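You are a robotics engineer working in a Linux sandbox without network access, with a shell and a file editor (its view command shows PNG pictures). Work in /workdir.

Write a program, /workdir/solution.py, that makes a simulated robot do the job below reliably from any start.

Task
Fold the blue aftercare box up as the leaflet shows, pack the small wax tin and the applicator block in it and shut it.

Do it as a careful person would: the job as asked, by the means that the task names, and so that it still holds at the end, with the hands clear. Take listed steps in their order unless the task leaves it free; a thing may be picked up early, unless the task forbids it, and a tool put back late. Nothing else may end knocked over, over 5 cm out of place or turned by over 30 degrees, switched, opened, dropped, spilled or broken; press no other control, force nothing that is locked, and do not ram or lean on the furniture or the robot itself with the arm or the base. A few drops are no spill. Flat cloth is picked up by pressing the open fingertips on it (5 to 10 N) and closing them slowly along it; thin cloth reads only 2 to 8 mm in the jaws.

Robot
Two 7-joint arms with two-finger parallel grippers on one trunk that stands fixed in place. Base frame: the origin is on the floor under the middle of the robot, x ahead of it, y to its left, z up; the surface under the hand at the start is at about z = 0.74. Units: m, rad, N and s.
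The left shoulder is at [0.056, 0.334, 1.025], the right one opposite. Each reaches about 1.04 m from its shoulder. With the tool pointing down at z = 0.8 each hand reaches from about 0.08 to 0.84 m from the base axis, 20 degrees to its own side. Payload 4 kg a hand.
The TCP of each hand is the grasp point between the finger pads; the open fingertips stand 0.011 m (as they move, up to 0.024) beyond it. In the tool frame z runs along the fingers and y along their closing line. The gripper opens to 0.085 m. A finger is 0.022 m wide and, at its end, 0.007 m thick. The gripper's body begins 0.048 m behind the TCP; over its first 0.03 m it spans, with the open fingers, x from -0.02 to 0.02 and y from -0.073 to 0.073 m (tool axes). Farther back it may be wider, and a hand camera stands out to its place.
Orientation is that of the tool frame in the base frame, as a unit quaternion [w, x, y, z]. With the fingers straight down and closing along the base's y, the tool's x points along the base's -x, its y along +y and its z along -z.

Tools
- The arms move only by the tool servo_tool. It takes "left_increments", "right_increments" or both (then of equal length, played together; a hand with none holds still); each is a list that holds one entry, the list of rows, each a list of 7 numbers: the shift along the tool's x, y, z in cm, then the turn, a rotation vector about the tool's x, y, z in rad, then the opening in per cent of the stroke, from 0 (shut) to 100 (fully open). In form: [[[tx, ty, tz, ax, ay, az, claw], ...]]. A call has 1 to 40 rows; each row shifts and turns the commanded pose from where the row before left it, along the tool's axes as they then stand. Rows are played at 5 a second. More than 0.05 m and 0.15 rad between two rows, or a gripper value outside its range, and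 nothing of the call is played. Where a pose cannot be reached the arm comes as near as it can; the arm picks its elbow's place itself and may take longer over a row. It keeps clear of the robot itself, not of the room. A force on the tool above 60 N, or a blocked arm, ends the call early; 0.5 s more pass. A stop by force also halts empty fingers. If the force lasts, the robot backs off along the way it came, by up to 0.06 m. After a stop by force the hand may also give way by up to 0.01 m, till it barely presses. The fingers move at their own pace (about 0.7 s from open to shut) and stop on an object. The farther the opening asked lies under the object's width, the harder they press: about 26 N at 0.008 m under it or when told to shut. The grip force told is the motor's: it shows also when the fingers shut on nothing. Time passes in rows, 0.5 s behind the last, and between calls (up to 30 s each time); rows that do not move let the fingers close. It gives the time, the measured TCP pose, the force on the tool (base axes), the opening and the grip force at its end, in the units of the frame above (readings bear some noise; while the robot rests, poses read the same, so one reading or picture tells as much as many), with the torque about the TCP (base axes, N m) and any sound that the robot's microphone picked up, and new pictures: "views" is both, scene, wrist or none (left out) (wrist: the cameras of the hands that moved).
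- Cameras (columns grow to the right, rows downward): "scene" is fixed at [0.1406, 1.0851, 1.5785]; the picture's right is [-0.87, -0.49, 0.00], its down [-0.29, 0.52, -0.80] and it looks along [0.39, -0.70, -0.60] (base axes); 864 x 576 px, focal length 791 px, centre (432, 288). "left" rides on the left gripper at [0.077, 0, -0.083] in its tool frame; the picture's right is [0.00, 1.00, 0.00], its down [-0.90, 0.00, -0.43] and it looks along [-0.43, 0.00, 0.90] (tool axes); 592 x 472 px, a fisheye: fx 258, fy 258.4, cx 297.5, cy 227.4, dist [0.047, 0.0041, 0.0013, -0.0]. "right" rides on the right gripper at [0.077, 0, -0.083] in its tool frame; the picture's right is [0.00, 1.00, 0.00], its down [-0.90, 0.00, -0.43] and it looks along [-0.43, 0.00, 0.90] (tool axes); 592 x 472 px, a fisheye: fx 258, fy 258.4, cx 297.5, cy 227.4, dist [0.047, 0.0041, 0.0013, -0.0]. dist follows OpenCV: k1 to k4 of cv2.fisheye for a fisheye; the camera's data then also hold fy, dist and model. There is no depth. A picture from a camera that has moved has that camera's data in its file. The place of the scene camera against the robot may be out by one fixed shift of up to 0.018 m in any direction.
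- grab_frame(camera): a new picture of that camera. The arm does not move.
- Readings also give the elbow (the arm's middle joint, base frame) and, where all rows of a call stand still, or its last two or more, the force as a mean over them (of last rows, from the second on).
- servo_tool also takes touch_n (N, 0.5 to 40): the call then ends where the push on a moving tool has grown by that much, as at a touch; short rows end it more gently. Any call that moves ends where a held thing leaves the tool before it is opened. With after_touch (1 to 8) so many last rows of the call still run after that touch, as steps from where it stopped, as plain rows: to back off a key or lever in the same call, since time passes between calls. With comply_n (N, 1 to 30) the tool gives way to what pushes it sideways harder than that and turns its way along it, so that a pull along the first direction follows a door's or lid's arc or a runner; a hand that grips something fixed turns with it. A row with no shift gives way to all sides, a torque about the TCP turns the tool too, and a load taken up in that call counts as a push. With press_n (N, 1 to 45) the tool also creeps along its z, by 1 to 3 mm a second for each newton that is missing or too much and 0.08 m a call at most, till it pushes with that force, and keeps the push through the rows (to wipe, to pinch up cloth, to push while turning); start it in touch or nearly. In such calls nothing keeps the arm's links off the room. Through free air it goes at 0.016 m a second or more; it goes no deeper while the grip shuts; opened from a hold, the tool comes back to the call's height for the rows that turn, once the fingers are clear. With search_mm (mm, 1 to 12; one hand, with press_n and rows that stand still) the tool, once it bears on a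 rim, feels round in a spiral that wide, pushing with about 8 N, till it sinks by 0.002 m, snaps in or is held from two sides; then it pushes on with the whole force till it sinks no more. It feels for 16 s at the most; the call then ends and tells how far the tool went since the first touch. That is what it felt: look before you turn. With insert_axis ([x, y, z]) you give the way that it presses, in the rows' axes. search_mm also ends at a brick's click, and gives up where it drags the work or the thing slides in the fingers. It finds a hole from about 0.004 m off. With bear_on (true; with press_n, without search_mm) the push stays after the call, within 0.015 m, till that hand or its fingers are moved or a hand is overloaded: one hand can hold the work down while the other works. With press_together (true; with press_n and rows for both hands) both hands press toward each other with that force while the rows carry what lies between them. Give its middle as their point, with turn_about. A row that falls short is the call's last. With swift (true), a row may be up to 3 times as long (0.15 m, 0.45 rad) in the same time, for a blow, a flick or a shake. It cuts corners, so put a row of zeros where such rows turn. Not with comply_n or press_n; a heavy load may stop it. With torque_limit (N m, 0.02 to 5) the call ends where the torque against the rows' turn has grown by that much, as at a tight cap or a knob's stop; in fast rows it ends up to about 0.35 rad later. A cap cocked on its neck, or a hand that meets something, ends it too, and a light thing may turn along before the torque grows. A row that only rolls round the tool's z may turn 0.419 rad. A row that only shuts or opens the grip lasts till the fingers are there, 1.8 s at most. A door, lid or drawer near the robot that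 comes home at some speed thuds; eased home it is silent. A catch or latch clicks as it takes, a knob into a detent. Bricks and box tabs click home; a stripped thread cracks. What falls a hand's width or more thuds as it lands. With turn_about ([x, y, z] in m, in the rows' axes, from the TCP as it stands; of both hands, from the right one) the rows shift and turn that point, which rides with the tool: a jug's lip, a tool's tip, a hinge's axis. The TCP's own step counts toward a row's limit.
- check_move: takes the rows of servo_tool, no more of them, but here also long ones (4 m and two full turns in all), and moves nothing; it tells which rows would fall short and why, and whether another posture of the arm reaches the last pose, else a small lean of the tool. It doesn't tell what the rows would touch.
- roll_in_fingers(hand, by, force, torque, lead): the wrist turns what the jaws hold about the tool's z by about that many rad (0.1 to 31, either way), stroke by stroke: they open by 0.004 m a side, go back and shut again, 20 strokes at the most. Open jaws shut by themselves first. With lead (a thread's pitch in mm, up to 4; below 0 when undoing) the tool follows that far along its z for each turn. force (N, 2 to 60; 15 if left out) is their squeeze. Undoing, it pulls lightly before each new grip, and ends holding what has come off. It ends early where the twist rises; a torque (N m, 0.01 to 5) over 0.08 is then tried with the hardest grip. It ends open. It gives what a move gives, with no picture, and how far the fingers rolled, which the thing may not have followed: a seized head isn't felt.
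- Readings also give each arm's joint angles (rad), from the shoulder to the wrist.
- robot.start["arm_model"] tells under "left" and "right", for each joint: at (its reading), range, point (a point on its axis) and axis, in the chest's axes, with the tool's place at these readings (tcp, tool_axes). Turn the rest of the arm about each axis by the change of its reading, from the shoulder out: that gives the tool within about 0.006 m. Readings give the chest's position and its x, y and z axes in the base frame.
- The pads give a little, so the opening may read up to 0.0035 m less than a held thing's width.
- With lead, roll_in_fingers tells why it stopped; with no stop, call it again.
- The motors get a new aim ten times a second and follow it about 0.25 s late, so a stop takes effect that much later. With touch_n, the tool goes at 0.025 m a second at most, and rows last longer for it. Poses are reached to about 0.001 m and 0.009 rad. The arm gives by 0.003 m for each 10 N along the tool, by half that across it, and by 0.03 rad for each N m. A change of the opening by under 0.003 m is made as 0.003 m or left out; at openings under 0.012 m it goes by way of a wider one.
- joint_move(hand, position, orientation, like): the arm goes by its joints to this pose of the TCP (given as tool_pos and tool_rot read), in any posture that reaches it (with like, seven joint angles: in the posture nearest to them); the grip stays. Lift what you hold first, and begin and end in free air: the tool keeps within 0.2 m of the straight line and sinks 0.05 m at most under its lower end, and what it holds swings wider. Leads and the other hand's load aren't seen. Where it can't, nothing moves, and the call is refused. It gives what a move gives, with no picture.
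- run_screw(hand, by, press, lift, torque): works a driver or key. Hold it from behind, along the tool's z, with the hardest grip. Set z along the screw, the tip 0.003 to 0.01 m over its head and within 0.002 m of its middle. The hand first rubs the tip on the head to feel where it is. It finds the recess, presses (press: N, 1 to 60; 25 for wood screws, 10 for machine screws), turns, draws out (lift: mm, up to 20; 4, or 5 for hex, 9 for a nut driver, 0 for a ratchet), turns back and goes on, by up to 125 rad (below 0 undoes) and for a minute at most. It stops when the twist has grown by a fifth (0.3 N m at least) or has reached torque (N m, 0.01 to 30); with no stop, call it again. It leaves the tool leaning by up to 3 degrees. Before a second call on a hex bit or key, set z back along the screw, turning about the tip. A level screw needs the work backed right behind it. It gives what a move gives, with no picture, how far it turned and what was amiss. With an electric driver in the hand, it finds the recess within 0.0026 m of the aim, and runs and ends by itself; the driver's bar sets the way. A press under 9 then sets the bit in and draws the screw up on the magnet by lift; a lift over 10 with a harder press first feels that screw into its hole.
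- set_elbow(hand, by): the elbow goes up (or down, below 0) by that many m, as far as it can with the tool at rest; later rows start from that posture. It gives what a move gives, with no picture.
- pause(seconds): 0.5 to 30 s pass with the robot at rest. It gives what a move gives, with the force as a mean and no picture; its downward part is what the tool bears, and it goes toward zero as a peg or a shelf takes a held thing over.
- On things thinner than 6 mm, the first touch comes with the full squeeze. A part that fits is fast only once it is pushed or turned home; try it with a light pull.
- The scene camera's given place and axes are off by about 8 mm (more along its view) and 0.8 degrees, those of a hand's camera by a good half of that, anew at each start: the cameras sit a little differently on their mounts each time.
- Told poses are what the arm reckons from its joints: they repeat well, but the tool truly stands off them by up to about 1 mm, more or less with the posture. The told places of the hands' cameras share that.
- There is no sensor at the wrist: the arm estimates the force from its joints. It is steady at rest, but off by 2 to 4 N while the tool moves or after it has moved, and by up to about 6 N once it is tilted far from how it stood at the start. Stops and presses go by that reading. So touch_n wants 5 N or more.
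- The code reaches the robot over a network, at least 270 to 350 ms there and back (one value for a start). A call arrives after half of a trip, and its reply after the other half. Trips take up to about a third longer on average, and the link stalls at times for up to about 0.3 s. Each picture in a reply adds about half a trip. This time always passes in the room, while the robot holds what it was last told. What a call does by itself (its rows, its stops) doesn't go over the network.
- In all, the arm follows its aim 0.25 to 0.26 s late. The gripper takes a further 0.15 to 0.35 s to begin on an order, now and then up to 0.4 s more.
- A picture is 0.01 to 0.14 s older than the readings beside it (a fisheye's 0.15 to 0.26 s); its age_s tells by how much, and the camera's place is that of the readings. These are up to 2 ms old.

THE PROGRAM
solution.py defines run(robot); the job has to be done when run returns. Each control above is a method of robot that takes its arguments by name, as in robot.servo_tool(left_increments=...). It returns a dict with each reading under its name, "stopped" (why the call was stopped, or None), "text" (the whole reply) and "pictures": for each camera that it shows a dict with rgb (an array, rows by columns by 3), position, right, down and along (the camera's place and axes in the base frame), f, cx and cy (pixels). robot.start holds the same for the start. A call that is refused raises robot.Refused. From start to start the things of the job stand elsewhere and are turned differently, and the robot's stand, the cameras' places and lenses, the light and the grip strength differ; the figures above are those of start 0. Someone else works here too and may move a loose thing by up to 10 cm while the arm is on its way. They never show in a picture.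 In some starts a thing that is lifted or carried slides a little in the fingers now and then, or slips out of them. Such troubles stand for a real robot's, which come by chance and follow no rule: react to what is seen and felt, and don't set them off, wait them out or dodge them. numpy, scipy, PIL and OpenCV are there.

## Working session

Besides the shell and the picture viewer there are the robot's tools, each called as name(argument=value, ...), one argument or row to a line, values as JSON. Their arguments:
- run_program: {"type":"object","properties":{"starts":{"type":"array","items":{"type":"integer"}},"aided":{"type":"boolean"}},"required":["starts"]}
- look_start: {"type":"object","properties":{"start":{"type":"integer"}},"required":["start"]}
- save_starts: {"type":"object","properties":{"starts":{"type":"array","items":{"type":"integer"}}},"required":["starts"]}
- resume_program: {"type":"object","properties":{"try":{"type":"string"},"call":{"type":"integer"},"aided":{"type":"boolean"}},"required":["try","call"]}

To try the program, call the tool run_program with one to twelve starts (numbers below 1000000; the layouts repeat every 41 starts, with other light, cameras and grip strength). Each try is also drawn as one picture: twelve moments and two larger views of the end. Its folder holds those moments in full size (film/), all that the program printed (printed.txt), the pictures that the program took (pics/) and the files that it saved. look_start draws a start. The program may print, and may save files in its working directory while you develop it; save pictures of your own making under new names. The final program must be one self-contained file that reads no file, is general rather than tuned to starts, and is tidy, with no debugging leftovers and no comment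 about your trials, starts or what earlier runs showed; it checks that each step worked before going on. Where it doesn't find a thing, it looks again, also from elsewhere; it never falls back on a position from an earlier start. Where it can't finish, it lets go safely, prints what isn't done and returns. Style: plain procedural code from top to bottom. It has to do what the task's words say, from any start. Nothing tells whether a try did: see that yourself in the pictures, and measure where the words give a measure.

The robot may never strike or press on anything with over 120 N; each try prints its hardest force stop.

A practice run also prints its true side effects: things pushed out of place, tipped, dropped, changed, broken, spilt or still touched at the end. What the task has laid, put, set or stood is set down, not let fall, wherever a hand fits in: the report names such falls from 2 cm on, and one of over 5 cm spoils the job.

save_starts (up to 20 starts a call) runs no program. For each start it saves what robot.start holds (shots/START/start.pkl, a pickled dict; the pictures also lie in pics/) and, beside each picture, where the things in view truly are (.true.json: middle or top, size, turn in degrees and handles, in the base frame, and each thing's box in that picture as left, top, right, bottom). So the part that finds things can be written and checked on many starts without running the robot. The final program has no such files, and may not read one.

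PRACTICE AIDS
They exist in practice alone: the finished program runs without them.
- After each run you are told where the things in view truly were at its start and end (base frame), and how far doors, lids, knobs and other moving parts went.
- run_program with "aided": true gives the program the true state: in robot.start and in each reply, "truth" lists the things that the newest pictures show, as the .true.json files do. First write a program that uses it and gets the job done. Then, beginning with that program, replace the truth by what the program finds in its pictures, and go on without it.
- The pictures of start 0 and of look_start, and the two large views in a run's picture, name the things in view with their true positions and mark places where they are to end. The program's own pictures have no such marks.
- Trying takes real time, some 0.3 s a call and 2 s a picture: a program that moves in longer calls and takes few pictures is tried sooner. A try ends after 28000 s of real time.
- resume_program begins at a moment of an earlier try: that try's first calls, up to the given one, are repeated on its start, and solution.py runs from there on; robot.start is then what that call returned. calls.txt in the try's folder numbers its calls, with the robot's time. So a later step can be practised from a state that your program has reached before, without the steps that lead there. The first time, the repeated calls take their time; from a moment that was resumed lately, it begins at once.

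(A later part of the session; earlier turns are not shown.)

```bash
cd /workdir && dev/l 83 'tuck_flap' 70 150 | grep -vE "clear_hands|^ T box"
```

```text
/workdir/runs/083_start13
179 691s tuck_flap<bad F[0.1 -107.5 162.2] e[0.1 0.7 -0.3] f[2 2 0] o0.0/21 
180 695s tuck_flap<bad F[0.2 -83.7 113] e[0.2 -0.4 0.3] f[3 -1 -1] o0.0/18 
 T back=86.5 lid=63.2 flap=99.7 box[-0.2 -1.1 1.] 0.4d t0
181 698s tuck_flap<bad F[0.7 -98.7 80.3] e[0.7 -4.2 0.8] f[1 -6 3] o0.0/18 B[1.1 48.4 70.1] e[1.1 3 5.1] f[-2 7 11] o86.0/2 
 T back=87.4 lid=76.9 flap=82.0 box[-0.3 0.9 1.] 0.4d t0
182 704s tuck_flap<bad F[-70.3 -84.8 184] e[-0.3 0.2 0] f[2 1 1] o0.0/21 
 T back=90.5 lid=77.7 flap=53.9 box[-1.2 -0.1 1.] 0.4d t0
== first False
183 706s shut<experiment B[0.1 55.7 75.2] e[0.1 0.7 0.2] f[-1 0 2] o85.1/0 
 T back=85.1 lid=64.5 box[-0.2 -3.1 1.] 0.4d t0
184 711s tuck_flap<shut F[-0.2 -108.5 162.9] e[-0.2 -0.3 0.4] f[1 1 1] o0.0/20 
185 714s tuck_flap<shut F[0.8 -83.9 113.5] e[0.8 -0.6 0.8] f[5 -1 0] o0.0/18 
 T back=83.7 lid=65.7 flap=98.6 e-+=89.2 e++=89.4 box[-0.2 -3.1 1.] 0.4d t0
186 718s tuck_flap<shut F[0.4 -94.8 80.1] e[0.4 -0.3 0.6] f[2 0 0] o0.0/18 B[0.6 46 66.3] e[0.6 0.6 1.3] f[-1 2 4] o85.7/1 
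 T back=86.5 lid=80.9 flap=92.5 box[-0.2 -2.1 1.] -0.6d t0
187 723s tuck_flap<shut F[-70.2 -84.7 184.6] e[-0.2 0.3 0.6] f[0 0 1] o0.0/21 
 T lid=81.7 box[-0.2 -3.1 1.] -0.6d t0
188 727s shut<experiment B[0.8 41.2 58.3] e[0.8 0.1 1.2] f[-1 -1 2] o85.1/0 
 T back=87.5 lid=92.5 flap=87.2 box[-0.2 -3.1 1.] -0.6d t0
189 731s shut<experiment F[0.5 -88.3 157.1] e[0.5 -0.4 0.8] f[1 1 -2] o0.0/21 
190 740s shut<experiment F[0.7 -52.9 79.5] e[0.7 -0.1 1.2] f[2 2 0] o0.0/18 
191 745s shut<experiment F[0.7 -52.9 79.5] e[0.7 -0.1 1.2] f[2 2 0] o0.0/18 
192 748s shut<experiment B[0 61.6 108.1] e[0 0.5 1] f[1 -2 0] o85.1/0 
193 750s let_go<shut F[1.3 -52.8 111.3] e[0.6 0.1 1.3] f[0 0 -1] o0.0/21 
194 752s look_at_box<shut F[0.4 -113.1 165.5] e[0.4 -0.5 0.8] f[0 0 0] o70.0/0 
195 755s look_at_box<shut B[-69.9 149.7 241.8] e[0.1 -0.3 0.8] f[-1 -1 0] o85.1/0 
 SEE box[-0.1 1. 1.] -0.5d t0 back 86/88 lid 93/93
```

```bash
cd /workdir && wc -l src/*.py && cat dev/build.py && cat src/a_head.py src/b_move.py
```

```text
  133 src/a_head.py
  237 src/b_move.py
  191 src/c_see.py
  173 src/d_room.py
  170 src/e_setout.py
  305 src/f_fold.py
  173 src/g_pack.py
 1382 total
import sys,glob,base64,zlib
# build.py [final] | key=value: last=N tries=N pics=a,b state=RUN:CALL
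src=''.join(open(f).read() for f in sorted(glob.glob('/workdir/src/[a-y]_*.py')))
if sys.argv[1:]!=['final']:
    o=dict(a.split('=') for a in sys.argv[1:]); st=''
    if 'state' in o:
        r,c=o['state'].split(':'); r,_,sn=r.partition('.'); f=sorted(glob.glob(f"/workdir/runs/{int(r):03d}_start{sn or '*'}/state_*{c}*.pkl"))[0]; print(f); st=base64.b64encode(zlib.compress(open(f,'rb').read())).decode()
    src+=f"\n_LAST={o.get('last',99)}; _TRIES={o.get('tries',1)}; _PICS={o.get('pics','').split(',')}; _SPLIT={o.get('split','').split(',')}; _STATE={st!r}\n"+open('/workdir/dev/harness.py').read()
    if 'exp' in o: src+=open(f"/workdir/dev/{o['exp']}.py").read()
open('/workdir/solution.py','w').write(src); compile(src,'s','exec')
"""Fold the blue aftercare box as the leaflet shows, pack the tin and the block, and shut it.

Lengths are in mm and angles in degrees. Moves are written in the box frame: its origin is on
the table under the middle of the box floor, y points to the lid, x away from the robot, z up.
The hand at the box's front end is F, the one at its lid end is B.
"""
import re
from types import SimpleNamespace

import cv2
import numpy as np
from scipy.spatial import cKDTree
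from scipy.spatial.transform import Rotation

TABLE = 740.0
SHOULDER = {'left': np.array([60.0, 334.0, 1025.0]), 'right': np.array([60.0, -334.0, 1025.0])}
WRIST_BEHIND_TCP = 310.0
WRIST_REACH = 722.0
DOWN = np.diag([-1.0, 1.0, -1.0])
STAY = (None, None, None)
SIDES = (-1, 1)
TRIES = 4

F, B = 'right', 'left'
box = SimpleNamespace(origin=np.array([0.0, 0.0, TABLE]), axes=np.eye(3), angle={})
arms = SimpleNamespace(robot=None, reading=None, aim={}, holder=None, clicks=0)
mount = {'left': np.zeros(6), 'right': np.zeros(6), 'scene': np.zeros(6)}
room = SimpleNamespace(inside=None, clear=None, things={})


class Trouble(Exception):
    """A step did not come out as it should."""


def vec(*values):
    return np.array(values, float)


def cos(a):
    return np.cos(np.radians(a))


def sin(a):
    return np.sin(np.radians(a))


def turn(axis, a=1.0):
    return cv2.Rodrigues(np.radians(np.asarray(axis, float) * a))[0]


def rx(a):
    return turn((1, 0, 0), a)


def ry(a):
    return turn((0, 1, 0), a)


def rz(a):
    return turn((0, 0, 1), a)


def heading(v):
    return np.degrees(np.arctan2(v[1], v[0]))


def wrap(a, period=360):
    return (a + period / 2) % period - period / 2


# ---------------------------------------------------------------- the card

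def card_panels():
    """Each panel of the flat blank: parent, a point on its crease, crease axis, outline."""
    def strip(y0, w0, y1, w1):
        return [(-w0, y0), (w0, y0), (w1, y1), (-w1, y1)]

    panels = {'floor': (None, (0, 0), (1, 0), strip(-81.6, 76.5, 81.6, 76.5))}
    for name, parent, y0, w0, y1, w1 in (
            ('front', 'floor', -81.6, 77.5, -132.5, 77.5), ('top', 'front', -132.5, 74, -139.3, 74),
            ('inner', 'top', -139.3, 74, -189.5, 71), ('back', 'floor', 81.7, 75, 132.7, 75),
            ('lid', 'back', 132.7, 72, 285.6, 72), ('flap', 'lid', 285.6, 67, 327.5, 56)):
        panels[name] = (parent, (0, y0), (np.sign(y0), 0), strip(y0, w0, y1, w1))
    for s in SIDES:
        side = [(76.5, -78.2), (76.5, 78.2), (127.5, 78.2), (127.5, -78.2)]
        wing = [(72, 279), (72, 136), (91, 146), (105, 163), (115, 188), (115, 261)]
        panels['side', s] = ('floor', (s * 76.5, 0), (0, -s), [(s * x, y) for x, y in side])
        panels['wing', s] = ('lid', (s * 72, 0), (0, -s), [(s * x, y) for x, y in wing])
        for e, tip in ((-1, 138.5), (1, 137)):
            ear = [(79, 78.2), (125.5, 78.2), (125.5, 118), (115, tip), (79, tip)]
            panels['ear', s, e] = (('side', s), (0, e * 78.2), (e, 0), [(s * x, e * y) for x, y in ear])
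    return panels


def card_edges():
    """Points along all panel borders: panel number, place, outward normal, and if it is a cut."""
    rows = []
    for number, (name, (_, _, _, outline)) in enumerate(PANELS.items()):
        corners = np.array(outline, float)
        creases = [p for key, p in PANELS.items() if p[0] == name or key == name != 'floor']
        for a, b in zip(corners, np.roll(corners, -1, 0)):
            length = np.linalg.norm(b - a)
            out = vec(b[1] - a[1], a[0] - b[0]) / length
            out *= np.sign(out @ (a - corners.mean(0)))
            cut = not any(abs(out @ axis) < 0.01 and abs(out @ (a - point)) < 2
                          for _, point, axis, _ in creases)
            count = int(length / 6)
            rows += [(number, *(a + (b - a) * (i + 1) / (count + 1)), 1.5, *out, 0, cut)
                     for i in range(count)]
    rows = np.array(rows)
    return rows[:, 0].astype(int), rows[:, 1:4], rows[:, 4:7], rows[:, 7] > 0


PANELS = card_panels()
EDGE_PANEL, EDGE_POINT, EDGE_OUT, EDGE_CUT = card_edges()


def panel_places(origin, axes, angle):
    """The turn and shift that take each panel from the flat blank to the base frame."""
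    places = {None: (axes, origin)}
    for name, (parent, point, axis, _) in PANELS.items():
        rot, shift = places[parent]
        pivot = vec(*point, 1.5)
        fold = turn((*axis, 0), angle.get(name, 0))
        places[name] = (rot @ fold, shift + rot @ (pivot - fold @ pivot))
    return np.array([places[n][0] for n in PANELS]), np.array([places[n][1] for n in PANELS])


def on_lid(back, lid, x, along, off):
    """The point that lies so far along the lid from its crease and so far off its inner side."""
    return vec(x, 81.7, 1.5) + rx(back) @ (vec(0, 51, 0) + rx(lid) @ vec(0, along, off))


# ---------------------------------------------------------------- moving

ACROSS = rz(180) @ DOWN  # jaws close along the box's y, camera on the far side
TOE = (11, 0, 0)  # the edge of the shut fingertips on the camera's side
HEEL = (-11, 0, 0)


def end_of(hand):
    return -1 if hand == F else 1


def outward(hand, lean=0, tilt=0):
    """Jaws close along the box's x; the camera and the lean are toward the hand's own end."""
    return rx(-end_of(hand) * lean) @ ry(tilt) @ rz(-end_of(hand) * 90) @ DOWN


def tip_length(gap):
    """How far the fingertips stand beyond the TCP at this opening."""
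    return 24 - 54.8 * (0.993 - np.sqrt(1 - (0.12 + gap / 159) ** 2))


def at(point, rot, gap, spot=(0, 0, 0)):
    """The pose that puts this spot of the fingertips on the point."""
    return vec(*point) - rot @ (vec(*spot) + (0, 0, tip_length(gap))), rot, gap


def jaws(gap):
    return [(None, None, gap), STAY, STAY, STAY]


def dwell(seconds):
    """Keep still; a bent crease takes some seconds to set."""
    return [STAY] * (5 * seconds)


def to_base(point):
    return box.origin + np.asarray(point) @ box.axes.T


def to_box(point):
    return (np.asarray(point) - box.origin) @ box.axes


def mirror():
    return np.diag([1, np.sign(np.linalg.det(box.axes)), 1])


def measured(hand):
    w, x, y, z = arms.reading[hand + '_tool_rot']
    return np.array(arms.reading[hand + '_tool_pos']) * 1000, Rotation.from_quat([x, y, z, w]).as_matrix()


def opening(hand):
    return arms.reading[hand + '_opening'] * 1000


def holds(hand):
    return arms.reading[hand + '_finger_force'] > 4 and opening(hand) > 1.5


def force(hand):
    return np.array(arms.reading[hand + '_force']) @ box.axes


def aimed(hand):
    return to_box(arms.aim[hand][0])


def yielded(hand):
    """How far what the hand touches keeps it from where it is aimed."""
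    return to_box(measured(hand)[0]) - aimed(hand)


def lean_and_spin(hand, rot):
    """Split an orientation into its lean and its spin, within the range of the hand's last joint."""
    axis = np.cross((0, 0, -1), rot[:, 2])
    size = np.linalg.norm(axis) + 1e-12
    lean = axis / size * np.degrees(np.arctan2(size, -rot[2, 2]))
    middle = 145 if hand == 'left' else -145
    return lean, middle + wrap(heading((turn(-lean) @ rot @ DOWN)[:, 0]) - middle)


def trace(hand, waypoints, step):
    """Cut a path into poses of the base frame, one for each row."""
    place, rot, gap = arms.aim[hand]
    lean, spin = lean_and_spin(hand, rot)
    poses = []
    for point, rot, new_gap in waypoints:
        new_place = place if point is None else to_base(point)
        new_lean, new_spin = (lean, spin) if rot is None else lean_and_spin(hand, box.axes @ rot @ mirror())
        gap = gap if new_gap is None else new_gap
        swing = np.linalg.norm(new_lean - lean) + abs(new_spin - spin)
        count = int(max(np.linalg.norm(new_place - place) / step, swing / 8.3)) + 1
        for t in np.linspace(0, 1, count + 1)[1:]:
            between = turn(lean + (new_lean - lean) * t) @ rz(spin + (new_spin - spin) * t) @ DOWN
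            poses.append((place + (new_place - place) * t, between, gap))
        place, lean, spin = new_place, new_lean, new_spin
    return poses


def rows_for(hand, poses):
    rows = []
    for pose in poses:
        place, rot, _ = arms.aim[hand]
        swing = Rotation.from_matrix(rot.T @ pose[1]).as_rotvec()
        rows.append(vec(*rot.T @ (pose[0] - place) / 10, *swing, min(100, pose[2] / 0.85)).tolist())
        arms.aim[hand] = pose
    return rows


def play(paths, step=35, carrying=False, **options):
    """Move the hands along their paths together; a hand that holds the box down keeps its push."""
    if arms.holder:
        paths = {arms.holder: [STAY], **paths}
    poses = {hand: trace(hand, path, step) for hand, path in paths.items()}
    count = max(map(len, poses.values()))
    poses = {hand: part + part[-1:] * (count - len(part)) for hand, part in poses.items()}
    done = 0
    while done < count:
        rows = {hand + '_increments': [rows_for(hand, part[done:done + 40])] for hand, part in poses.items()}
        try:
            arms.reading = arms.robot.servo_tool(**rows, **options)
            text = arms.reading['text']
            arms.clicks += sum(line.count('click') for line in text.splitlines() if line.startswith('heard'))
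            stopped = arms.reading['stopped'] or ''.join(re.findall('.*out of reach.*', text))
        except arms.robot.Refused as refusal:
            stopped = f'a move was refused: {refusal}'
        if not stopped:
            done += 40
            continue
        row = re.search(r'row (\d+)', stopped)
        done = min(count, done + (int(row[1]) if row else 1))
        for hand, part in poses.items():
            arms.aim[hand] = (*measured(hand), part[done - 1][2])
        if 'as was asked' in stopped:
            return arms.reading
        if carrying or 'left the tool' not in stopped:
            raise Trouble(stopped)
        rest = {hand: [(to_box(p), box.axes.T @ r @ mirror(), gap) for p, r, gap in part[done - 1:]]
                for hand, part in poses.items()}
        return play(rest, step, **options)
    return arms.reading


def go(hand, *waypoints, **options):
    return play({hand: waypoints}, **options)


def above(hand, height):
    """The waypoint with the TCP at least so high: straight up, or as near to that as the arm reaches."""
    place, rot, _ = arms.aim[hand]
    place = vec(*place[:2], max(place[2], TABLE + height))
    arm = place - WRIST_BEHIND_TCP * rot[:, 2] - SHOULDER[hand]
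    share = np.sqrt(max(0, (WRIST_REACH - 5) ** 2 - arm[2] ** 2)) / np.linalg.norm(arm[:2])
    return to_box(place - vec(*arm[:2], 0) * max(0, 1 - share)), None, None


def softness_of(hand):
    """By how many mm the arm gives under one newton from below."""
    return 0.25 + 1.3e-6 * ((measured(hand)[0] - SHOULDER[hand])[:2] ** 2).sum()


def bear(hand, push):
    """Press down with about this force, by aiming under what the fingertips nearly touch."""
    sag = rz(heading(measured(hand)[0] - SHOULDER[hand])) @ (-0.33, 0, -1) @ box.axes
    softness = softness_of(hand)
    push = min(push, 25 / softness)
    unloaded = force(hand)
    go(hand, (aimed(hand) - (0, 0, 4), None, None),
       (aimed(hand) - (0, 0, 4) + 0.8 * push * softness * sag, None, None), STAY, step=4)
    felt = force(hand) - unloaded
    depth = vec(felt[0], felt[1], 0) / 1.45 + (push - felt[2]) * softness * sag - yielded(hand)
    depth *= min(1, 27 / np.linalg.norm(depth))
    go(hand, (aimed(hand) + yielded(hand) + depth, None, None), STAY, step=4)
    arms.holder = hand
    if force(hand)[2] - unloaded[2] < 0.5 * push:
        raise Trouble('the fingertips found nothing to press on')


def let_go(hand, height):
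    """Ease off whatever push the hand has, then lift it."""
    here = aimed(hand) + yielded(hand)
    if arms.holder == hand:
        arms.holder = None
    go(hand, (here, None, None), (vec(here[0], here[1], max(here[2] + 10, height)), None, None), step=12)


def hold_floor(hand, y, push, lean):
    rot = outward(hand, lean)
    go(hand, above(hand, 100), at((0, y, 75), rot, 0, TOE), STAY, at((0, y, 7), rot, 0, TOE))
    bear(hand, push)
    if (aimed(hand) + yielded(hand))[2] > 36:
        raise Trouble('the fingertips did not get down to the floor of the box')


def base_pose(x, y, height, spin, gap):
    """An upright pose over a place of the base frame."""
    return at(to_box((x, y, TABLE + height)), box.axes.T @ rz(spin) @ DOWN @ mirror(), gap)


def unwind(hand):
    """Bring the arm into the posture from which its wrist can make all the turns of the job."""
    side = np.sign(SHOULDER[hand][1])
    x, y, z, w = Rotation.from_matrix(rz(side * 90) @ DOWN).as_quat()
    for place in ((0.44, side * 0.3, 1.06), (0.38, side * 0.45, 1.12)):
        try:
            arms.reading = arms.robot.joint_move(hand=hand, position=list(place), orientation=[w, x, y, z],
                                                 like=[-0.4, 0.4, -0.6, 1.5, 0.25, 1.4, 1.35])
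        except arms.robot.Refused:
            continue
        arms.aim[hand] = (*measured(hand), arms.aim[hand][2])
        if not arms.reading['stopped']:
            return
    raise Trouble(f'the {hand} arm did not get into its working posture')


def stand_aside(hand):
    spin = lean_and_spin(hand, arms.aim[hand][1])[1]
    go(hand, above(hand, 260), base_pose(330, 1.35 * SHOULDER[hand][1], 260, spin, 60), step=45)


def clear_hands():
    """Draw both hands back from the work; a thing in the jaws is first set down."""
    for hand in sorted(SHOULDER, key=lambda name: name == arms.holder):
        try:
            if holds(hand) and opening(hand) > 30 and arms.aim[hand][2] > 30:
                go(hand, (vec(*aimed(hand)[:2], 22), None, None), step=5, touch_n=8)
            if opening(hand) > 1.5:
                go(hand, *jaws(min(85, opening(hand) + 22)))
            let_go(hand, 0)
            backward = -arms.aim[hand][1][:, 2] @ box.axes
            go(hand, (aimed(hand) + 60 * backward, None, None), step=15)
            go(hand, above(hand, 260))
        except Trouble as trouble:
            print(f'The {hand} hand could not draw back fully: {trouble}')
```

```bash
cd /workdir && cat src/c_see.py
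```

```text
# ---------------------------------------------------------------- seeing the card

def views_of(reply):
    views = []
    for name, picture in reply['pictures'].items():
        rgb = cv2.GaussianBlur(np.asarray(picture['rgb'], np.float32), (0, 0), 0.6)
        red, blue = rgb[..., 0], rgb[..., 2]
        views.append(SimpleNamespace(
            name=name, data=picture, rgb=rgb, blue=(blue - red) / (blue + red + 20),
            place=np.array(picture['position']) * 1000,
            axes=np.array([picture['right'], picture['down'], picture['along']]).T))
    return views


def look(*cameras):
    return [view for camera in cameras for view in views_of(arms.robot.grab_frame(camera=camera))]


def camera_pose(view, error=None):
    error = mount[view.name] if error is None else error
    return view.place + view.axes @ error[:3], view.axes @ turn(error[3:])


def project(view, points, error=None):
    place, axes = camera_pose(view, error)
    x, y, z = np.moveaxis((points - place) @ axes, -1, 0)
    lens = view.data
    if lens.get('model') == 'fisheye':
        r = np.hypot(x, y) + 1e-9
        t = np.arctan2(r, z)
        scale = t * (1 + sum(k * t ** (2 * i + 2) for i, k in enumerate(lens['dist']))) / r
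    else:
        scale = 1 / np.maximum(z, 1)
    return np.stack([lens['cx'] + lens['f'] * scale * x,
                     lens['cy'] + lens.get('fy', lens['f']) * scale * y], -1)


def sample(image, pixels):
    return cv2.remap(image, pixels.astype(np.float32), None, cv2.INTER_LINEAR)


def covered(eye, points, places, reach):
    """Which lines from the eye to the edge points meet another panel before this far past them."""
    hit = np.zeros(len(points), bool)
    distance = np.linalg.norm(points - eye, axis=1)
    for number, (rot, shift, panel) in enumerate(zip(*places, PANELS.values())):
        start, way = (eye - shift) @ rot, (points - eye) @ rot
        corners = np.array(panel[3], float)
        border = np.roll(corners, -1, 0) - corners
        for level in (0, 3):
            t = (level - start[2]) / (way[:, 2] + 1e-9)
            d = (start[:2] + t[:, None] * way[:, :2])[:, None] - corners
            side = d[..., 0] * border[:, 1] - d[..., 1] * border[:, 0]
            within = (side > 0).all(1) | (side < 0).all(1)
            hit |= within & (EDGE_PANEL != number) & (t > 0) & ((t - 1) * distance < reach)
    return hit


def match_edges(view, places, width):
    """Pair the card's visible edges with steps from blue to tan or wood up to width mm away."""
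    eye = camera_pose(view)[0]
    rot, shift = places[0][EDGE_PANEL], places[1][EDGE_PANEL]
    to_eye = eye - np.einsum('nij,nj->ni', rot, EDGE_POINT) - shift
    distance = np.linalg.norm(to_eye, axis=1)
    to_eye /= distance[:, None]
    facing = (rot[:, :, 2] * to_eye).sum(1)
    flat = EDGE_POINT + np.outer(np.sign(facing), (0, 0, 1.5)) + EDGE_OUT * ~EDGE_CUT[:, None]
    point = np.einsum('nij,nj->ni', rot, flat) + shift
    out = np.einsum('nij,nj->ni', rot, EDGE_OUT)
    pixel = project(view, point)
    normal = (project(view, point + np.cross(out, rot[:, :, 2])) - pixel)[:, ::-1] * (1, -1)
    normal /= np.linalg.norm(normal, axis=1, keepdims=True) + 1e-9
    normal *= np.sign((normal * (project(view, point + out) - pixel)).sum(1))[:, None]
    shown = (abs(facing) > 0.08) & ~covered(eye, point, places, -2.5)
    shown &= EDGE_CUT & ((out * to_eye).sum(1) > 0.35) | ~covered(eye, point + 4 * out, places, 1e4)

    per_mm = view.data['f'] / distance
    span = int(min(60, width * per_mm.max())) + 5
    steps = np.arange(-span, span + 1)
    across = pixel[:, None] + steps[:, None] * normal[:, None]
    blue, tint = sample(view.blue, across), sample(view.rgb, across) @ (-1, 0, 1)
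    runs = np.lib.stride_tricks.sliding_window_view(blue, 6, axis=1)
    before, after = runs[..., 2], runs[..., 3]
    step = (before > 0) & (after <= 0) & (runs[..., :3].max(2) > 0.18) & (runs[..., 3:].min(2) < -0.08)
    offset = np.where(step, steps[2:-3] - 0.15 + before / (abs(before - after) + 1e-9), 1e3)
    offset = offset[np.arange(len(offset)), abs(offset).argmin(1)]
    found = shown & (abs(offset) < np.maximum(width * per_mm, 1.5))
    bare = sample(view.rgb, project(view, point - 4 * out)[None])[0] @ (1, 0, -1.15) > 20
    plain = ((tint > 20 + 0.4 * tint[:, [span]]) | (abs(steps) > (width + 3) * per_mm[:, None])).all(1)
    return SimpleNamespace(found=found, missing=shown & ~found & (bare | plain), flat=flat, normal=normal,
                           pixel=pixel + offset[:, None] * normal, per_mm=per_mm, off=offset / per_mm)


def fit(views, creases=(), cameras=(), widths=(14, 8, 5, 3)):
    """Refine the box's place, these creases and these camera mounts; tell if the model fits."""
    spread = np.array([30, 30, 10] + [20] * len(creases) + [8, 8, 15, 1.5, 1.5, 1.5] * len(cameras))

    def state(x):
        angle = {**box.angle, **{name: x[3 + i] + box.angle.get(name, 0) for i, name in enumerate(creases)}}
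        errors = {**mount, **dict(zip(cameras, x[3 + len(creases):].reshape(-1, 6)))}
        return box.origin + (x[0], x[1], 0), rz(x[2]) @ box.axes, angle, errors

    def misfit(x):
        *pose, errors = state(x)
        rots, shifts = panel_places(*pose)
        parts = []
        for view, m in zip(views, matches):
            k = m.found
            point = np.einsum('nij,nj->ni', rots[EDGE_PANEL[k]], m.flat[k]) + shifts[EDGE_PANEL[k]]
            miss = ((project(view, point, errors[view.name]) - m.pixel[k]) * m.normal[k]).sum(1)
            parts.append(miss / m.per_mm[k])
        return np.concatenate(parts)

    x, old_mount = np.zeros(len(spread)), dict(mount)
    for width in np.repeat(widths, 2):
        places = panel_places(*state(x)[:3])
        mount.update(state(x)[3])
        matches = [match_edges(view, places, width) for view in views]
        miss = misfit(x)
        slope = np.array([misfit(x + 0.1 * unit) - miss for unit in np.eye(len(x))]).T * 10
        change = np.zeros(len(x))
        for _ in range(5):
            weighted = slope.T / (1 + ((miss + slope @ change) * 3 / width) ** 2) / 4
            change = -np.linalg.solve(weighted @ slope + np.diag(spread ** -2.0),
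                                      weighted @ miss + x / spread ** 2)
        x = x + change
    found = sum(m.found.sum() for m in matches)
    good = found >= 25 and sum(m.missing.sum() for m in matches) < 0.2 * found
    mount.update(state(x)[3] if good else old_mount)
    if good:
        box.origin, box.axes, box.angle = state(x)[:3]
    return good


def read_crease(views, name):
    """Measure the angle of one crease."""
    def agreement(angle):
        places = panel_places(box.origin, box.axes, {**box.angle, name: angle})
        matches = [match_edges(view, places, 4) for view in views]
        return sum((1 - np.minimum(m.off[m.found] ** 2, 16) / 32).sum() - m.missing.sum() for m in matches)

    box.angle[name] = max(range(-60 if name[0] == 'ear' else 0, 118, 3),
                          key=lambda angle: agreement(angle) - abs(angle - box.angle.get(name, 0)) / 50)


def watch(hand, *waypoints):
    """Move, come to rest in free air and take pictures; a drift of the hand's aim is taken up there."""
    views = views_of(go(hand, *waypoints, STAY, STAY, views='wrist'))
    (place, rot, gap), (true_place, true_rot) = arms.aim[hand], measured(hand)
    share = 1.0 if np.linalg.norm(true_place - place) > 3 else 0.5
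    drift = Rotation.from_matrix(true_rot @ rot.T).as_rotvec(degrees=True)
    arms.aim[hand] = place + (true_place - place) * share, turn(drift, share) @ rot, gap
    return views


def search_box(views):
    """Find the box, folded as it is, within 12 cm of where it was."""
    places = panel_places(box.origin, box.axes, box.angle)
    rot, shift = places[0][EDGE_PANEL], places[1][EDGE_PANEL]
    pairs = np.array([np.einsum('nij,nj->ni', rot, EDGE_POINT + off * EDGE_OUT) + shift for off in (-8, 9)])
    shifts = vec(*[(x, y, 0) for x in range(-120, 121, 8) for y in range(-120, 121, 8)])
    yaws = np.arange(-30, 31, 3)
    scores = -np.add.outer(abs(yaws) / 5, np.linalg.norm(shifts, axis=1) / 20)
    for view in views:
        rim = pairs[:, ~covered(camera_pose(view)[0], pairs[1], places, 1e4)][:, ::2] - box.origin
        for row, yaw in zip(scores, yaws):
            inner, outer = project(view, (rim @ rz(yaw).T)[:, None] + box.origin + shifts[:, None])
            row += ((sample(view.blue, inner) > 0.1) & (sample(view.blue, outer) < 0)).sum(1)
    i, j = np.unravel_index(scores.argmax(), scores.shape)
    box.origin, box.axes = box.origin + shifts[j], rz(yaws[i]) @ box.axes


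def inspect(views, *creases, cameras=()):
    """Bring the box's place and these creases up to date."""
    origin, axes, angle = box.origin, box.axes, box.angle
    for wide, names in ((False, creases), (True, creases), (False, (*reversed(angle), *creases))):
        box.origin, box.axes, box.angle = origin, axes, dict(angle)
        if wide:
            search_box(views)
        fit(views)
        for name in names:
            read_crease(views, name)
        if fit(views, list(dict.fromkeys(names)), cameras):
            break
    else:
        box.origin, box.axes, box.angle = origin, axes, angle
        raise Trouble('the box does not look as it should')
    if arms.holder and np.linalg.norm(box.origin - origin) > 18:
        raise Trouble('the box has moved from under the hand')
```

```bash
cd /workdir && cat src/d_room.py
```

```text
# ---------------------------------------------------------------- the table and the loose things

CELL = 4
MAP_CORNER = vec(60, -760)
MAP = np.stack(np.meshgrid(np.arange(290), np.arange(440), indexing='ij'), -1) * CELL + MAP_CORNER
SIZE = {'tin': (56, 56), 'block': (80, 50)}
RADIUS = {'tin': 28, 'block': 46}
GRIPPER_ROW = 310  # below this row a hand's camera sees mostly its own gripper
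OUTLINE = EDGE_POINT[EDGE_CUT][::4, :2]


def from_above(view, image, grid, height):
    return sample(image, project(view, np.dstack([grid, np.full(grid.shape[:2], TABLE + height)])))


def disc(cells):
    return cv2.getStructuringElement(cv2.MORPH_ELLIPSE, (cells, cells))


def footprint(origin, axes, shape, corner):
    """The cells of a map that the flat blank covers."""
    mask = np.zeros(shape, np.uint8)
    for panel in PANELS.values():
        cells = (origin[:2] + np.array(panel[3]) @ axes[:2, :2].T - corner) / CELL
        cv2.fillConvexPoly(mask, np.round(cells[:, ::-1]).astype(np.int32), 1)
    return mask


def on_map(field, points):
    cells = np.clip(np.round((points - MAP_CORNER) / CELL).astype(int), 0, np.array(field.shape) - 1)
    return field[cells[..., 0], cells[..., 1]]


def depth_in(mask):
    """The distance to the border of a region, negative outside it."""
    mask = mask.astype(np.uint8)
    return CELL * (cv2.distanceTransform(mask, cv2.DIST_L2, 5).clip(0, 999)
                   - cv2.distanceTransform(1 - mask, cv2.DIST_L2, 5).clip(0, 999))


def find_blank(views):
    """Search the whole table for the flat blank, and true the hands' cameras on it."""
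    blue = np.array([from_above(view, view.blue, MAP, 3) for view in views])
    votes = np.clip((blue > 0.2).sum(0) - (blue < -0.08).sum(0), -1, 1).astype(np.float32)
    guesses = []
    for yaw in range(0, 360, 4):
        shape = footprint(vec(0, 0), rz(yaw), (191, 191), vec(-95, -95) * CELL)
        score = cv2.filter2D(votes, -1, 2.0 * shape - cv2.dilate(shape, disc(13)), borderType=cv2.BORDER_CONSTANT)
        guesses.append((score.max() / shape.sum(), yaw, *MAP.reshape(-1, 2)[score.argmax()]))
    best = max(guesses)
    opposite = max(guess for guess in guesses if abs(wrap(guess[1] - best[1])) > 150)
    near = [view for view in views if view.name != 'scene']
    for score, yaw, x, y in (best, opposite):
        box.origin, box.axes = vec(x, y, TABLE), rz(yaw) @ np.diag([1 if cos(yaw) > 0 else -1, 1, 1])
        if score > 0.6 and fit(near, cameras=tuple(SHOULDER), widths=(20, 12, 8, 5, 3)):
            return True
    return False


def find_thing(views, name, grid=MAP):
    """The place and heading of the tin or the block, or None, from the nearest picture that shows it."""
    cell = grid[1, 0, 0] - grid[0, 0, 0]
    length, width = SIZE[name]
    sightings = []
    for view in views:
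        red, green, blue = np.moveaxis(from_above(view, view.rgb, grid, 17) + 8, -1, 0)
        if name == 'tin':
            masks = [(green > 1.15 * red) & (green > share * blue) & (blue > 0.78 * green) for share in (0.78, 0.86)]
        else:
            shade = green / np.percentile(view.rgb[::4, ::4].max(2), 85)
            masks = [(abs(np.log(blue / red) - 0.04) < 0.32) & (shade > low) & (shade < high)
                     for low in (0.16, 0.24) for high in (0.42, 0.55, 0.72)]
        yellow = (green > 2 * blue) & (red > green)
        masks = [cv2.morphologyEx(mask.astype(np.uint8), cv2.MORPH_OPEN, disc(3 if cell > 2 else 9)) for mask in masks]
        for contour in [c for mask in masks for c in cv2.findContours(mask, cv2.RETR_LIST, cv2.CHAIN_APPROX_NONE)[0]]:
            border = grid[contour[:, 0, 1], contour[:, 0, 0]].astype(np.float32)
            middle, (a, b), yaw = cv2.minAreaRect(border)
            fill = cv2.contourArea(cv2.convexHull(border)) / max(a * b, 1)
            error = max(abs(max(a, b) + cell - length), abs(min(a, b) + cell - width))
            distance = np.linalg.norm(view.place - (*middle, TABLE))
            if error > 7 + distance / 70 or abs(fill - (0.79 if name == 'tin' else 0.95)) > 0.12:
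                continue
            if view.name != 'scene' and project(view, vec(*middle, TABLE + 17))[1] > GRIPPER_ROW:
                continue
            if room.inside is not None and on_map(room.inside, vec(*middle)) < -30:
                continue
            apart = np.linalg.norm(grid - middle, axis=2)
            if name == 'block' and grid is MAP and yellow[apart < 70].sum() * cell ** 2 < 60:
                continue
            if name == 'tin' and red[apart < 15].max() < np.median(red[apart < 25]) + 25:
                continue
            sightings.append((distance + 20 * error, vec(*middle), yaw if a > b else yaw + 90))
    if not sightings:
        return None
    _, room.things[name], yaw = min(sightings, key=lambda entry: entry[0])
    return room.things[name], yaw


def map_table(views):
    """Find the table's border, and what stands on it besides the blank and the two things."""
    blank = footprint(box.origin, box.axes, MAP.shape[:2], MAP_CORNER)
    ring = abs(depth_in(blank) + 35) < 15
    votes = np.zeros(MAP.shape[:2])
    for view in views:
        red, green, blue = np.moveaxis(np.log(cv2.blur(from_above(view, view.rgb, MAP, 0), (3, 3)) + 4), -1, 0)
        warmth = red - blue
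        warm = (warmth > 0.15) & (red > 3.7)
        if (ring & warm).sum() < 100:
            continue
        redness = red - green - 0.35 * warmth
        bright = warm & (warmth > 0.55 * np.median(warmth[ring & warm]))
        wood = abs(redness - np.median(redness[ring & warm])) < 0.06
        votes += bright * np.where(wood, 1, -0.7) * (0.6 if view.name == 'scene' else 1)
    known = depth_in(blank) > -14
    for name, place in room.things.items():
        known |= np.linalg.norm(MAP - place, axis=2) < RADIUS[name] + 18
    wood = cv2.morphologyEx((votes > 0).astype(np.uint8), cv2.MORPH_OPEN, disc(7))
    labels = cv2.connectedComponents(wood | known)[1]
    table = np.zeros_like(wood)
    cv2.fillConvexPoly(table, cv2.convexHull(cv2.findNonZero(wood * (labels == labels[blank > 0][0]))), 1)
    room.inside = depth_in(table)
    taken = (room.inside > 25) & (votes <= 0) & ~known
    room.clear = -depth_in(cv2.morphologyEx(taken.astype(np.uint8), cv2.MORPH_OPEN, disc(7)))


# The farthest places of the wrists, the room that the hands sweep, and where the fingertips
# come down on the table while the box is folded, all in the box frame.
FRONT_WRISTS = vec((30, -82, 350), (-5, -116, 420), (100, -175, 340), (82, -125, 305), (156, -230, 225),
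                   (0, -125, 375), (0, 38, 345))
BACK_WRISTS = vec((208, 118, 325), (208, 160, 315), (98, 530, 420), (0, 82, 525), (0, 620, 280),
                  (-220, -78, 350), (0, 50, 375))
SWEPT = vec(*[(x, y) for x in (-150, 0, 120, 240) for y in range(-40, 161, 50)],
            *[(x, y) for x in (-120, 0, 100, 190) for y in (-150, -100, 210, 260, 310)],
            *[(x, y) for x in (-60, 20, 95) for y in (-270, -210, 360, 410, 450)])
LANDINGS = vec(*[(s * x, y) for s in SIDES for x in (150, 190) for y in (10, 55)],
               (0, -210), (0, -240), (0, 350), (0, 375))


def choose_workplace():
    """Where both arms reach all of the blank with room to work; also the way there as outlines."""
    best = None
    spots = MAP[70:160:2, 130:320:2].reshape(-1, 1, 2)
    start_yaw = heading(box.axes[:, 0])
    for yaw in [*range(-24, 25, 4), np.clip(start_yaw, -24, 24)]:
        def placed(points, share=1.0):
            axes = rz((yaw - start_yaw) * share) @ box.axes
            return box.origin[:2] + (spots - box.origin[:2]) * share + points[:, :2] @ axes[:2, :2].T

        def lack(room_left):
            return np.maximum(-room_left, 0).max(1)

        moved = np.linalg.norm(spots[:, 0] - box.origin[:2], axis=1) + 2 * abs(yaw - start_yaw)
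        cost = 0.1 * moved + 0.8 * abs(yaw)
        for hand, wrists in ((F, FRONT_WRISTS), (B, BACK_WRISTS)):
            spare = WRIST_REACH - np.hypot(np.linalg.norm(placed(wrists) - SHOULDER[hand][:2], axis=2),
                                           wrists[:, 2] + TABLE - SHOULDER[hand][2])
            cost += 20 * lack(spare) + 0.7 * lack(spare - 30)
        cost += 20 * lack(on_map(room.inside, placed(vec((0, 45), (0, -45), (-30, -80)))) - 30)
        cost += 1.5 * lack(on_map(room.inside, placed(vec(*PANELS['floor'][3]))) - 15)
        cost += 0.7 * lack(on_map(room.inside, placed(vec((0, -195), (0, 335)))) - 15)
        clear = on_map(room.clear, placed(SWEPT))
        cost += 10 * lack(clear - 10) + 0.5 * lack(clear - 40)
        way = np.concatenate([placed(OUTLINE, share) for share in (0.3, 0.65, 1)] + [placed(LANDINGS)], 1)
        cost += 5 * lack(on_map(room.clear, way) - 5)
        for name, place in room.things.items():
            overlap = lack(np.linalg.norm(way - place, axis=2) - RADIUS[name] - 10)
            cost += 30 * (overlap > 0) + 0.3 * overlap
        i = cost.argmin()
        if best is None or cost[i] < best[0]:
            best = cost[i], spots[i, 0], yaw, way[i]
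    return best[1:]
```

```bash
cd /workdir && cat src/e_setout.py
```

```text
# ---------------------------------------------------------------- setting out

def surveys():
    """Pictures of the table from one pair of viewpoints after another."""
    for left, right in (((470, 330), (500, -110)), ((430, 600), (460, 150)), ((470, 80), (450, -420))):
        paths = {hand: [above(hand, 280), base_pose(*place, 280, spin, 85), STAY]
                 for hand, place, spin in (('left', left, 90), ('right', right, -90))}
        yield views_of(play(paths, views='both'))


def nearest_hand(place):
    """The hand with the shorter way to a place; the other one makes room."""
    near, far = sorted(SHOULDER, key=lambda hand: np.linalg.norm(place[:2] - SHOULDER[hand][:2]))
    stand_aside(far)
    return near


def reaching(hand, place, height, short=False):
    """Shut fingers over a place, or so far short that they do not hide it; the farther, the more they lean."""
    arm = place - SHOULDER[hand][:2]
    lean = np.interp(np.linalg.norm(arm), (400, 560, 730, 890), (8, 25, 25, 55))
    point = vec(*place, TABLE + height) - rz(heading(arm))[:, 0] * short * (95 + height * sin(lean - 30))
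    return at(to_box(point), box.axes.T @ rz(heading(arm)) @ ry(-lean) @ ACROSS @ mirror(), 0, HEEL)


def around(place):
    return np.stack(np.meshgrid(*[np.arange(-170, 171)] * 2, indexing='ij'), -1) + place


def hover_over(name):
    """Go to a loose thing and see it from above; if it is gone, search the table for it."""
    elsewhere = surveys()
    for _ in range(5):
        place = room.things[name]
        hand = nearest_hand(place)
        views = watch(hand, above(hand, 230), reaching(hand, place, 205, short=True))
        seen = find_thing(views, name, around(place))
        if seen and np.linalg.norm(seen[0] - place) < 50:
            return hand, *seen
        if not seen and not any(find_thing(views, name) for views in elsewhere):
            break
    raise Trouble(f'the {name} was not found')


def confirm(views, name):
    """See a thing once more, from close by, just before touching it."""
    place = room.things[name]
    seen = find_thing(views, name, around(place))
    if not seen or np.linalg.norm(seen[0] - place) > 25:
        raise Trouble(f'the {name} is no longer where it was')
    return seen


def card_points():
    """Points all over the edges of the box as it is folded now, in the base frame."""
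    rots, shifts = panel_places(box.origin, box.axes, box.angle)
    return (np.einsum('nij,nj->ni', rots[EDGE_PANEL], EDGE_POINT) + shifts[EDGE_PANEL])[::3]


def free_spot(name, hand, reserved):
    """The nearest place, with a clear way to it, where the thing is out of the way and easy to take."""
    start, radius = room.things[name], RADIUS[name]
    spots = MAP[::2, ::2][(room.inside > 55)[::2, ::2]]
    other = next(key for key in SIZE if key != name)
    card = cKDTree(card_points()[:, :2])

    def gaps(points):
        return np.array([card.query(points)[0], on_map(room.clear, points),
                         np.linalg.norm(points - room.things[other], axis=1) - RADIUS[other]]) - radius

    reach = np.linalg.norm(spots - SHOULDER[hand][:2], axis=1)
    margins = [650 - reach, reach - 420, on_map(room.clear, spots) - 125, *(gaps(spots) - 45),
               cKDTree(reserved).query(spots)[0] - radius - 30]
    for share in np.linspace(0.1, 0.9, 9):
        margins += [*3 * (gaps(start + (spots - start) * share) - np.minimum(gaps(start[None]) - 4, 10))]
    cost = np.linalg.norm(spots - start, axis=1) - 20 * np.minimum(margins, 0).sum(0)
    return spots[cost.argmin()]


def slide_thing(hand, name, reserved):
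    """Slide a loose thing to a free spot with a fingertip on its top."""
    place = room.things[name]
    goal = free_spot(name, hand, reserved)
    place, _ = confirm(watch(hand, reaching(hand, place, 85, short=True)), name)
    go(hand, reaching(hand, place, 50), reaching(hand, place, 28))
    if not go(hand, reaching(hand, place, 4), step=4, touch_n=5)['stopped']:
        raise Trouble(f'the {name} is no longer where it was')
    top = 4 + (aimed(hand) - reaching(hand, place, 4)[0])[2]
    level = top - 1 - 5 * softness_of(hand)
    end = goal + 5 * (goal - place) / (1 + np.linalg.norm(goal - place))
    go(hand, *[reaching(hand, point, level) for point in np.linspace(place, end, 8)], STAY,
       reaching(hand, end, top + 10), reaching(hand, end, 70), step=10)
    room.things[name] = goal


def slide_box(spot, yaw):
    """Slide and turn the blank with the fingertips of both hands."""
    grips = {F: vec(0, -105, 0), B: vec(0, 175, 0)}

    def over(hand, height, share=0.0):
        place = (box.origin + rz(swing * share) @ box.axes @ grips[hand])[:2] + way * share
        return reaching(hand, place, height)

    def look_from(height):
        paths = {hand: [above(hand, height), over(hand, height), STAY, STAY] for hand in grips}
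        return views_of(play(paths, views='wrist'))

    way, swing = vec(0, 0), 0
    for attempt in range(4):
        inspect(look_from(190), cameras=tuple(grips))
        way, swing = spot - box.origin[:2], wrap(yaw - heading(box.axes[:, 0]))
        length = np.linalg.norm(way) + 2.5 * abs(swing)
        if np.linalg.norm(way) < 10 + 5 * attempt and abs(swing) < 3 + attempt:
            return
        if not fit(look_from(45)):
            raise Trouble('the blank is no longer where it was')
        play({hand: [over(hand, 7)] for hand in grips}, step=15)
        shares = np.linspace(0, 1.03 + 6 / length, int(length / 8) + 3)
        paths = {hand: [over(hand, 7, share) for share in shares] for hand in grips}
        travel = {hand: np.linalg.norm(path[-1][0] - path[0][0]) for hand, path in paths.items()}
        for hand, path in paths.items():
            bear(hand, 7 + 13 * (travel[hand] / max(travel.values())) ** 2)  # the blank pivots under the lighter hand
            paths[hand] = [(point + aimed(hand) - path[0][0], rot, gap) for point, rot, gap in path]
        play(paths)
        for hand in grips:
            let_go(hand, 60)
        box.origin, box.axes = vec(*spot, TABLE), rz(swing) @ box.axes
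    raise Trouble('the blank does not follow the fingers')


def find_all():
    """Find the blank, the tin and the block, and map the table round them."""
    global F, B
    views = [] if room.things else views_of(arms.robot.start)
    for more in surveys():
        views += more
        if find_blank(views) and all(find_thing(views, name) for name in SIZE):
            F, B = ('right', 'left') if np.linalg.det(box.axes) > 0 else ('left', 'right')
            return map_table(views)
    raise Trouble('the blank, the tin and the block were not all found')


def set_out():
    """Slide the blank to where both arms reach it, clearing its way first, and true the cameras on it."""
    for hand in SHOULDER:
        unwind(hand)
    for _ in range(4):
        find_all()
        spot, yaw, way = choose_workplace()
        in_the_way = [name for name, place in room.things.items()
                      if np.linalg.norm(way - place, axis=1).min() < RADIUS[name] + 10]
        if not in_the_way:
            break
        name = max(in_the_way, key=lambda key: np.linalg.norm(room.things[key] - box.origin[:2]))
        slide_thing(hover_over(name)[0], name, way)
    else:
        raise Trouble('there is no room for the blank')
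    slide_box(spot, yaw)

    views = []
    for front, back in (
            (at((0, -80, 170), outward(B), 85), at((0, 220, 170), outward(F), 85)),
            (at((-75, -55, 110), ACROSS, 85), at((-75, 175, 110), ACROSS, 85)),
            (at((0, -30, 90), outward(F, 20), 0), at((0, 130, 150), outward(B, 10), 0))):
        views += views_of(play({F: [above(F, 170), front, STAY, STAY], B: [above(B, 170), back, STAY, STAY]},
                               views='wrist'))
    if not find_blank(views):
        raise Trouble('the blank did not lie still')
```

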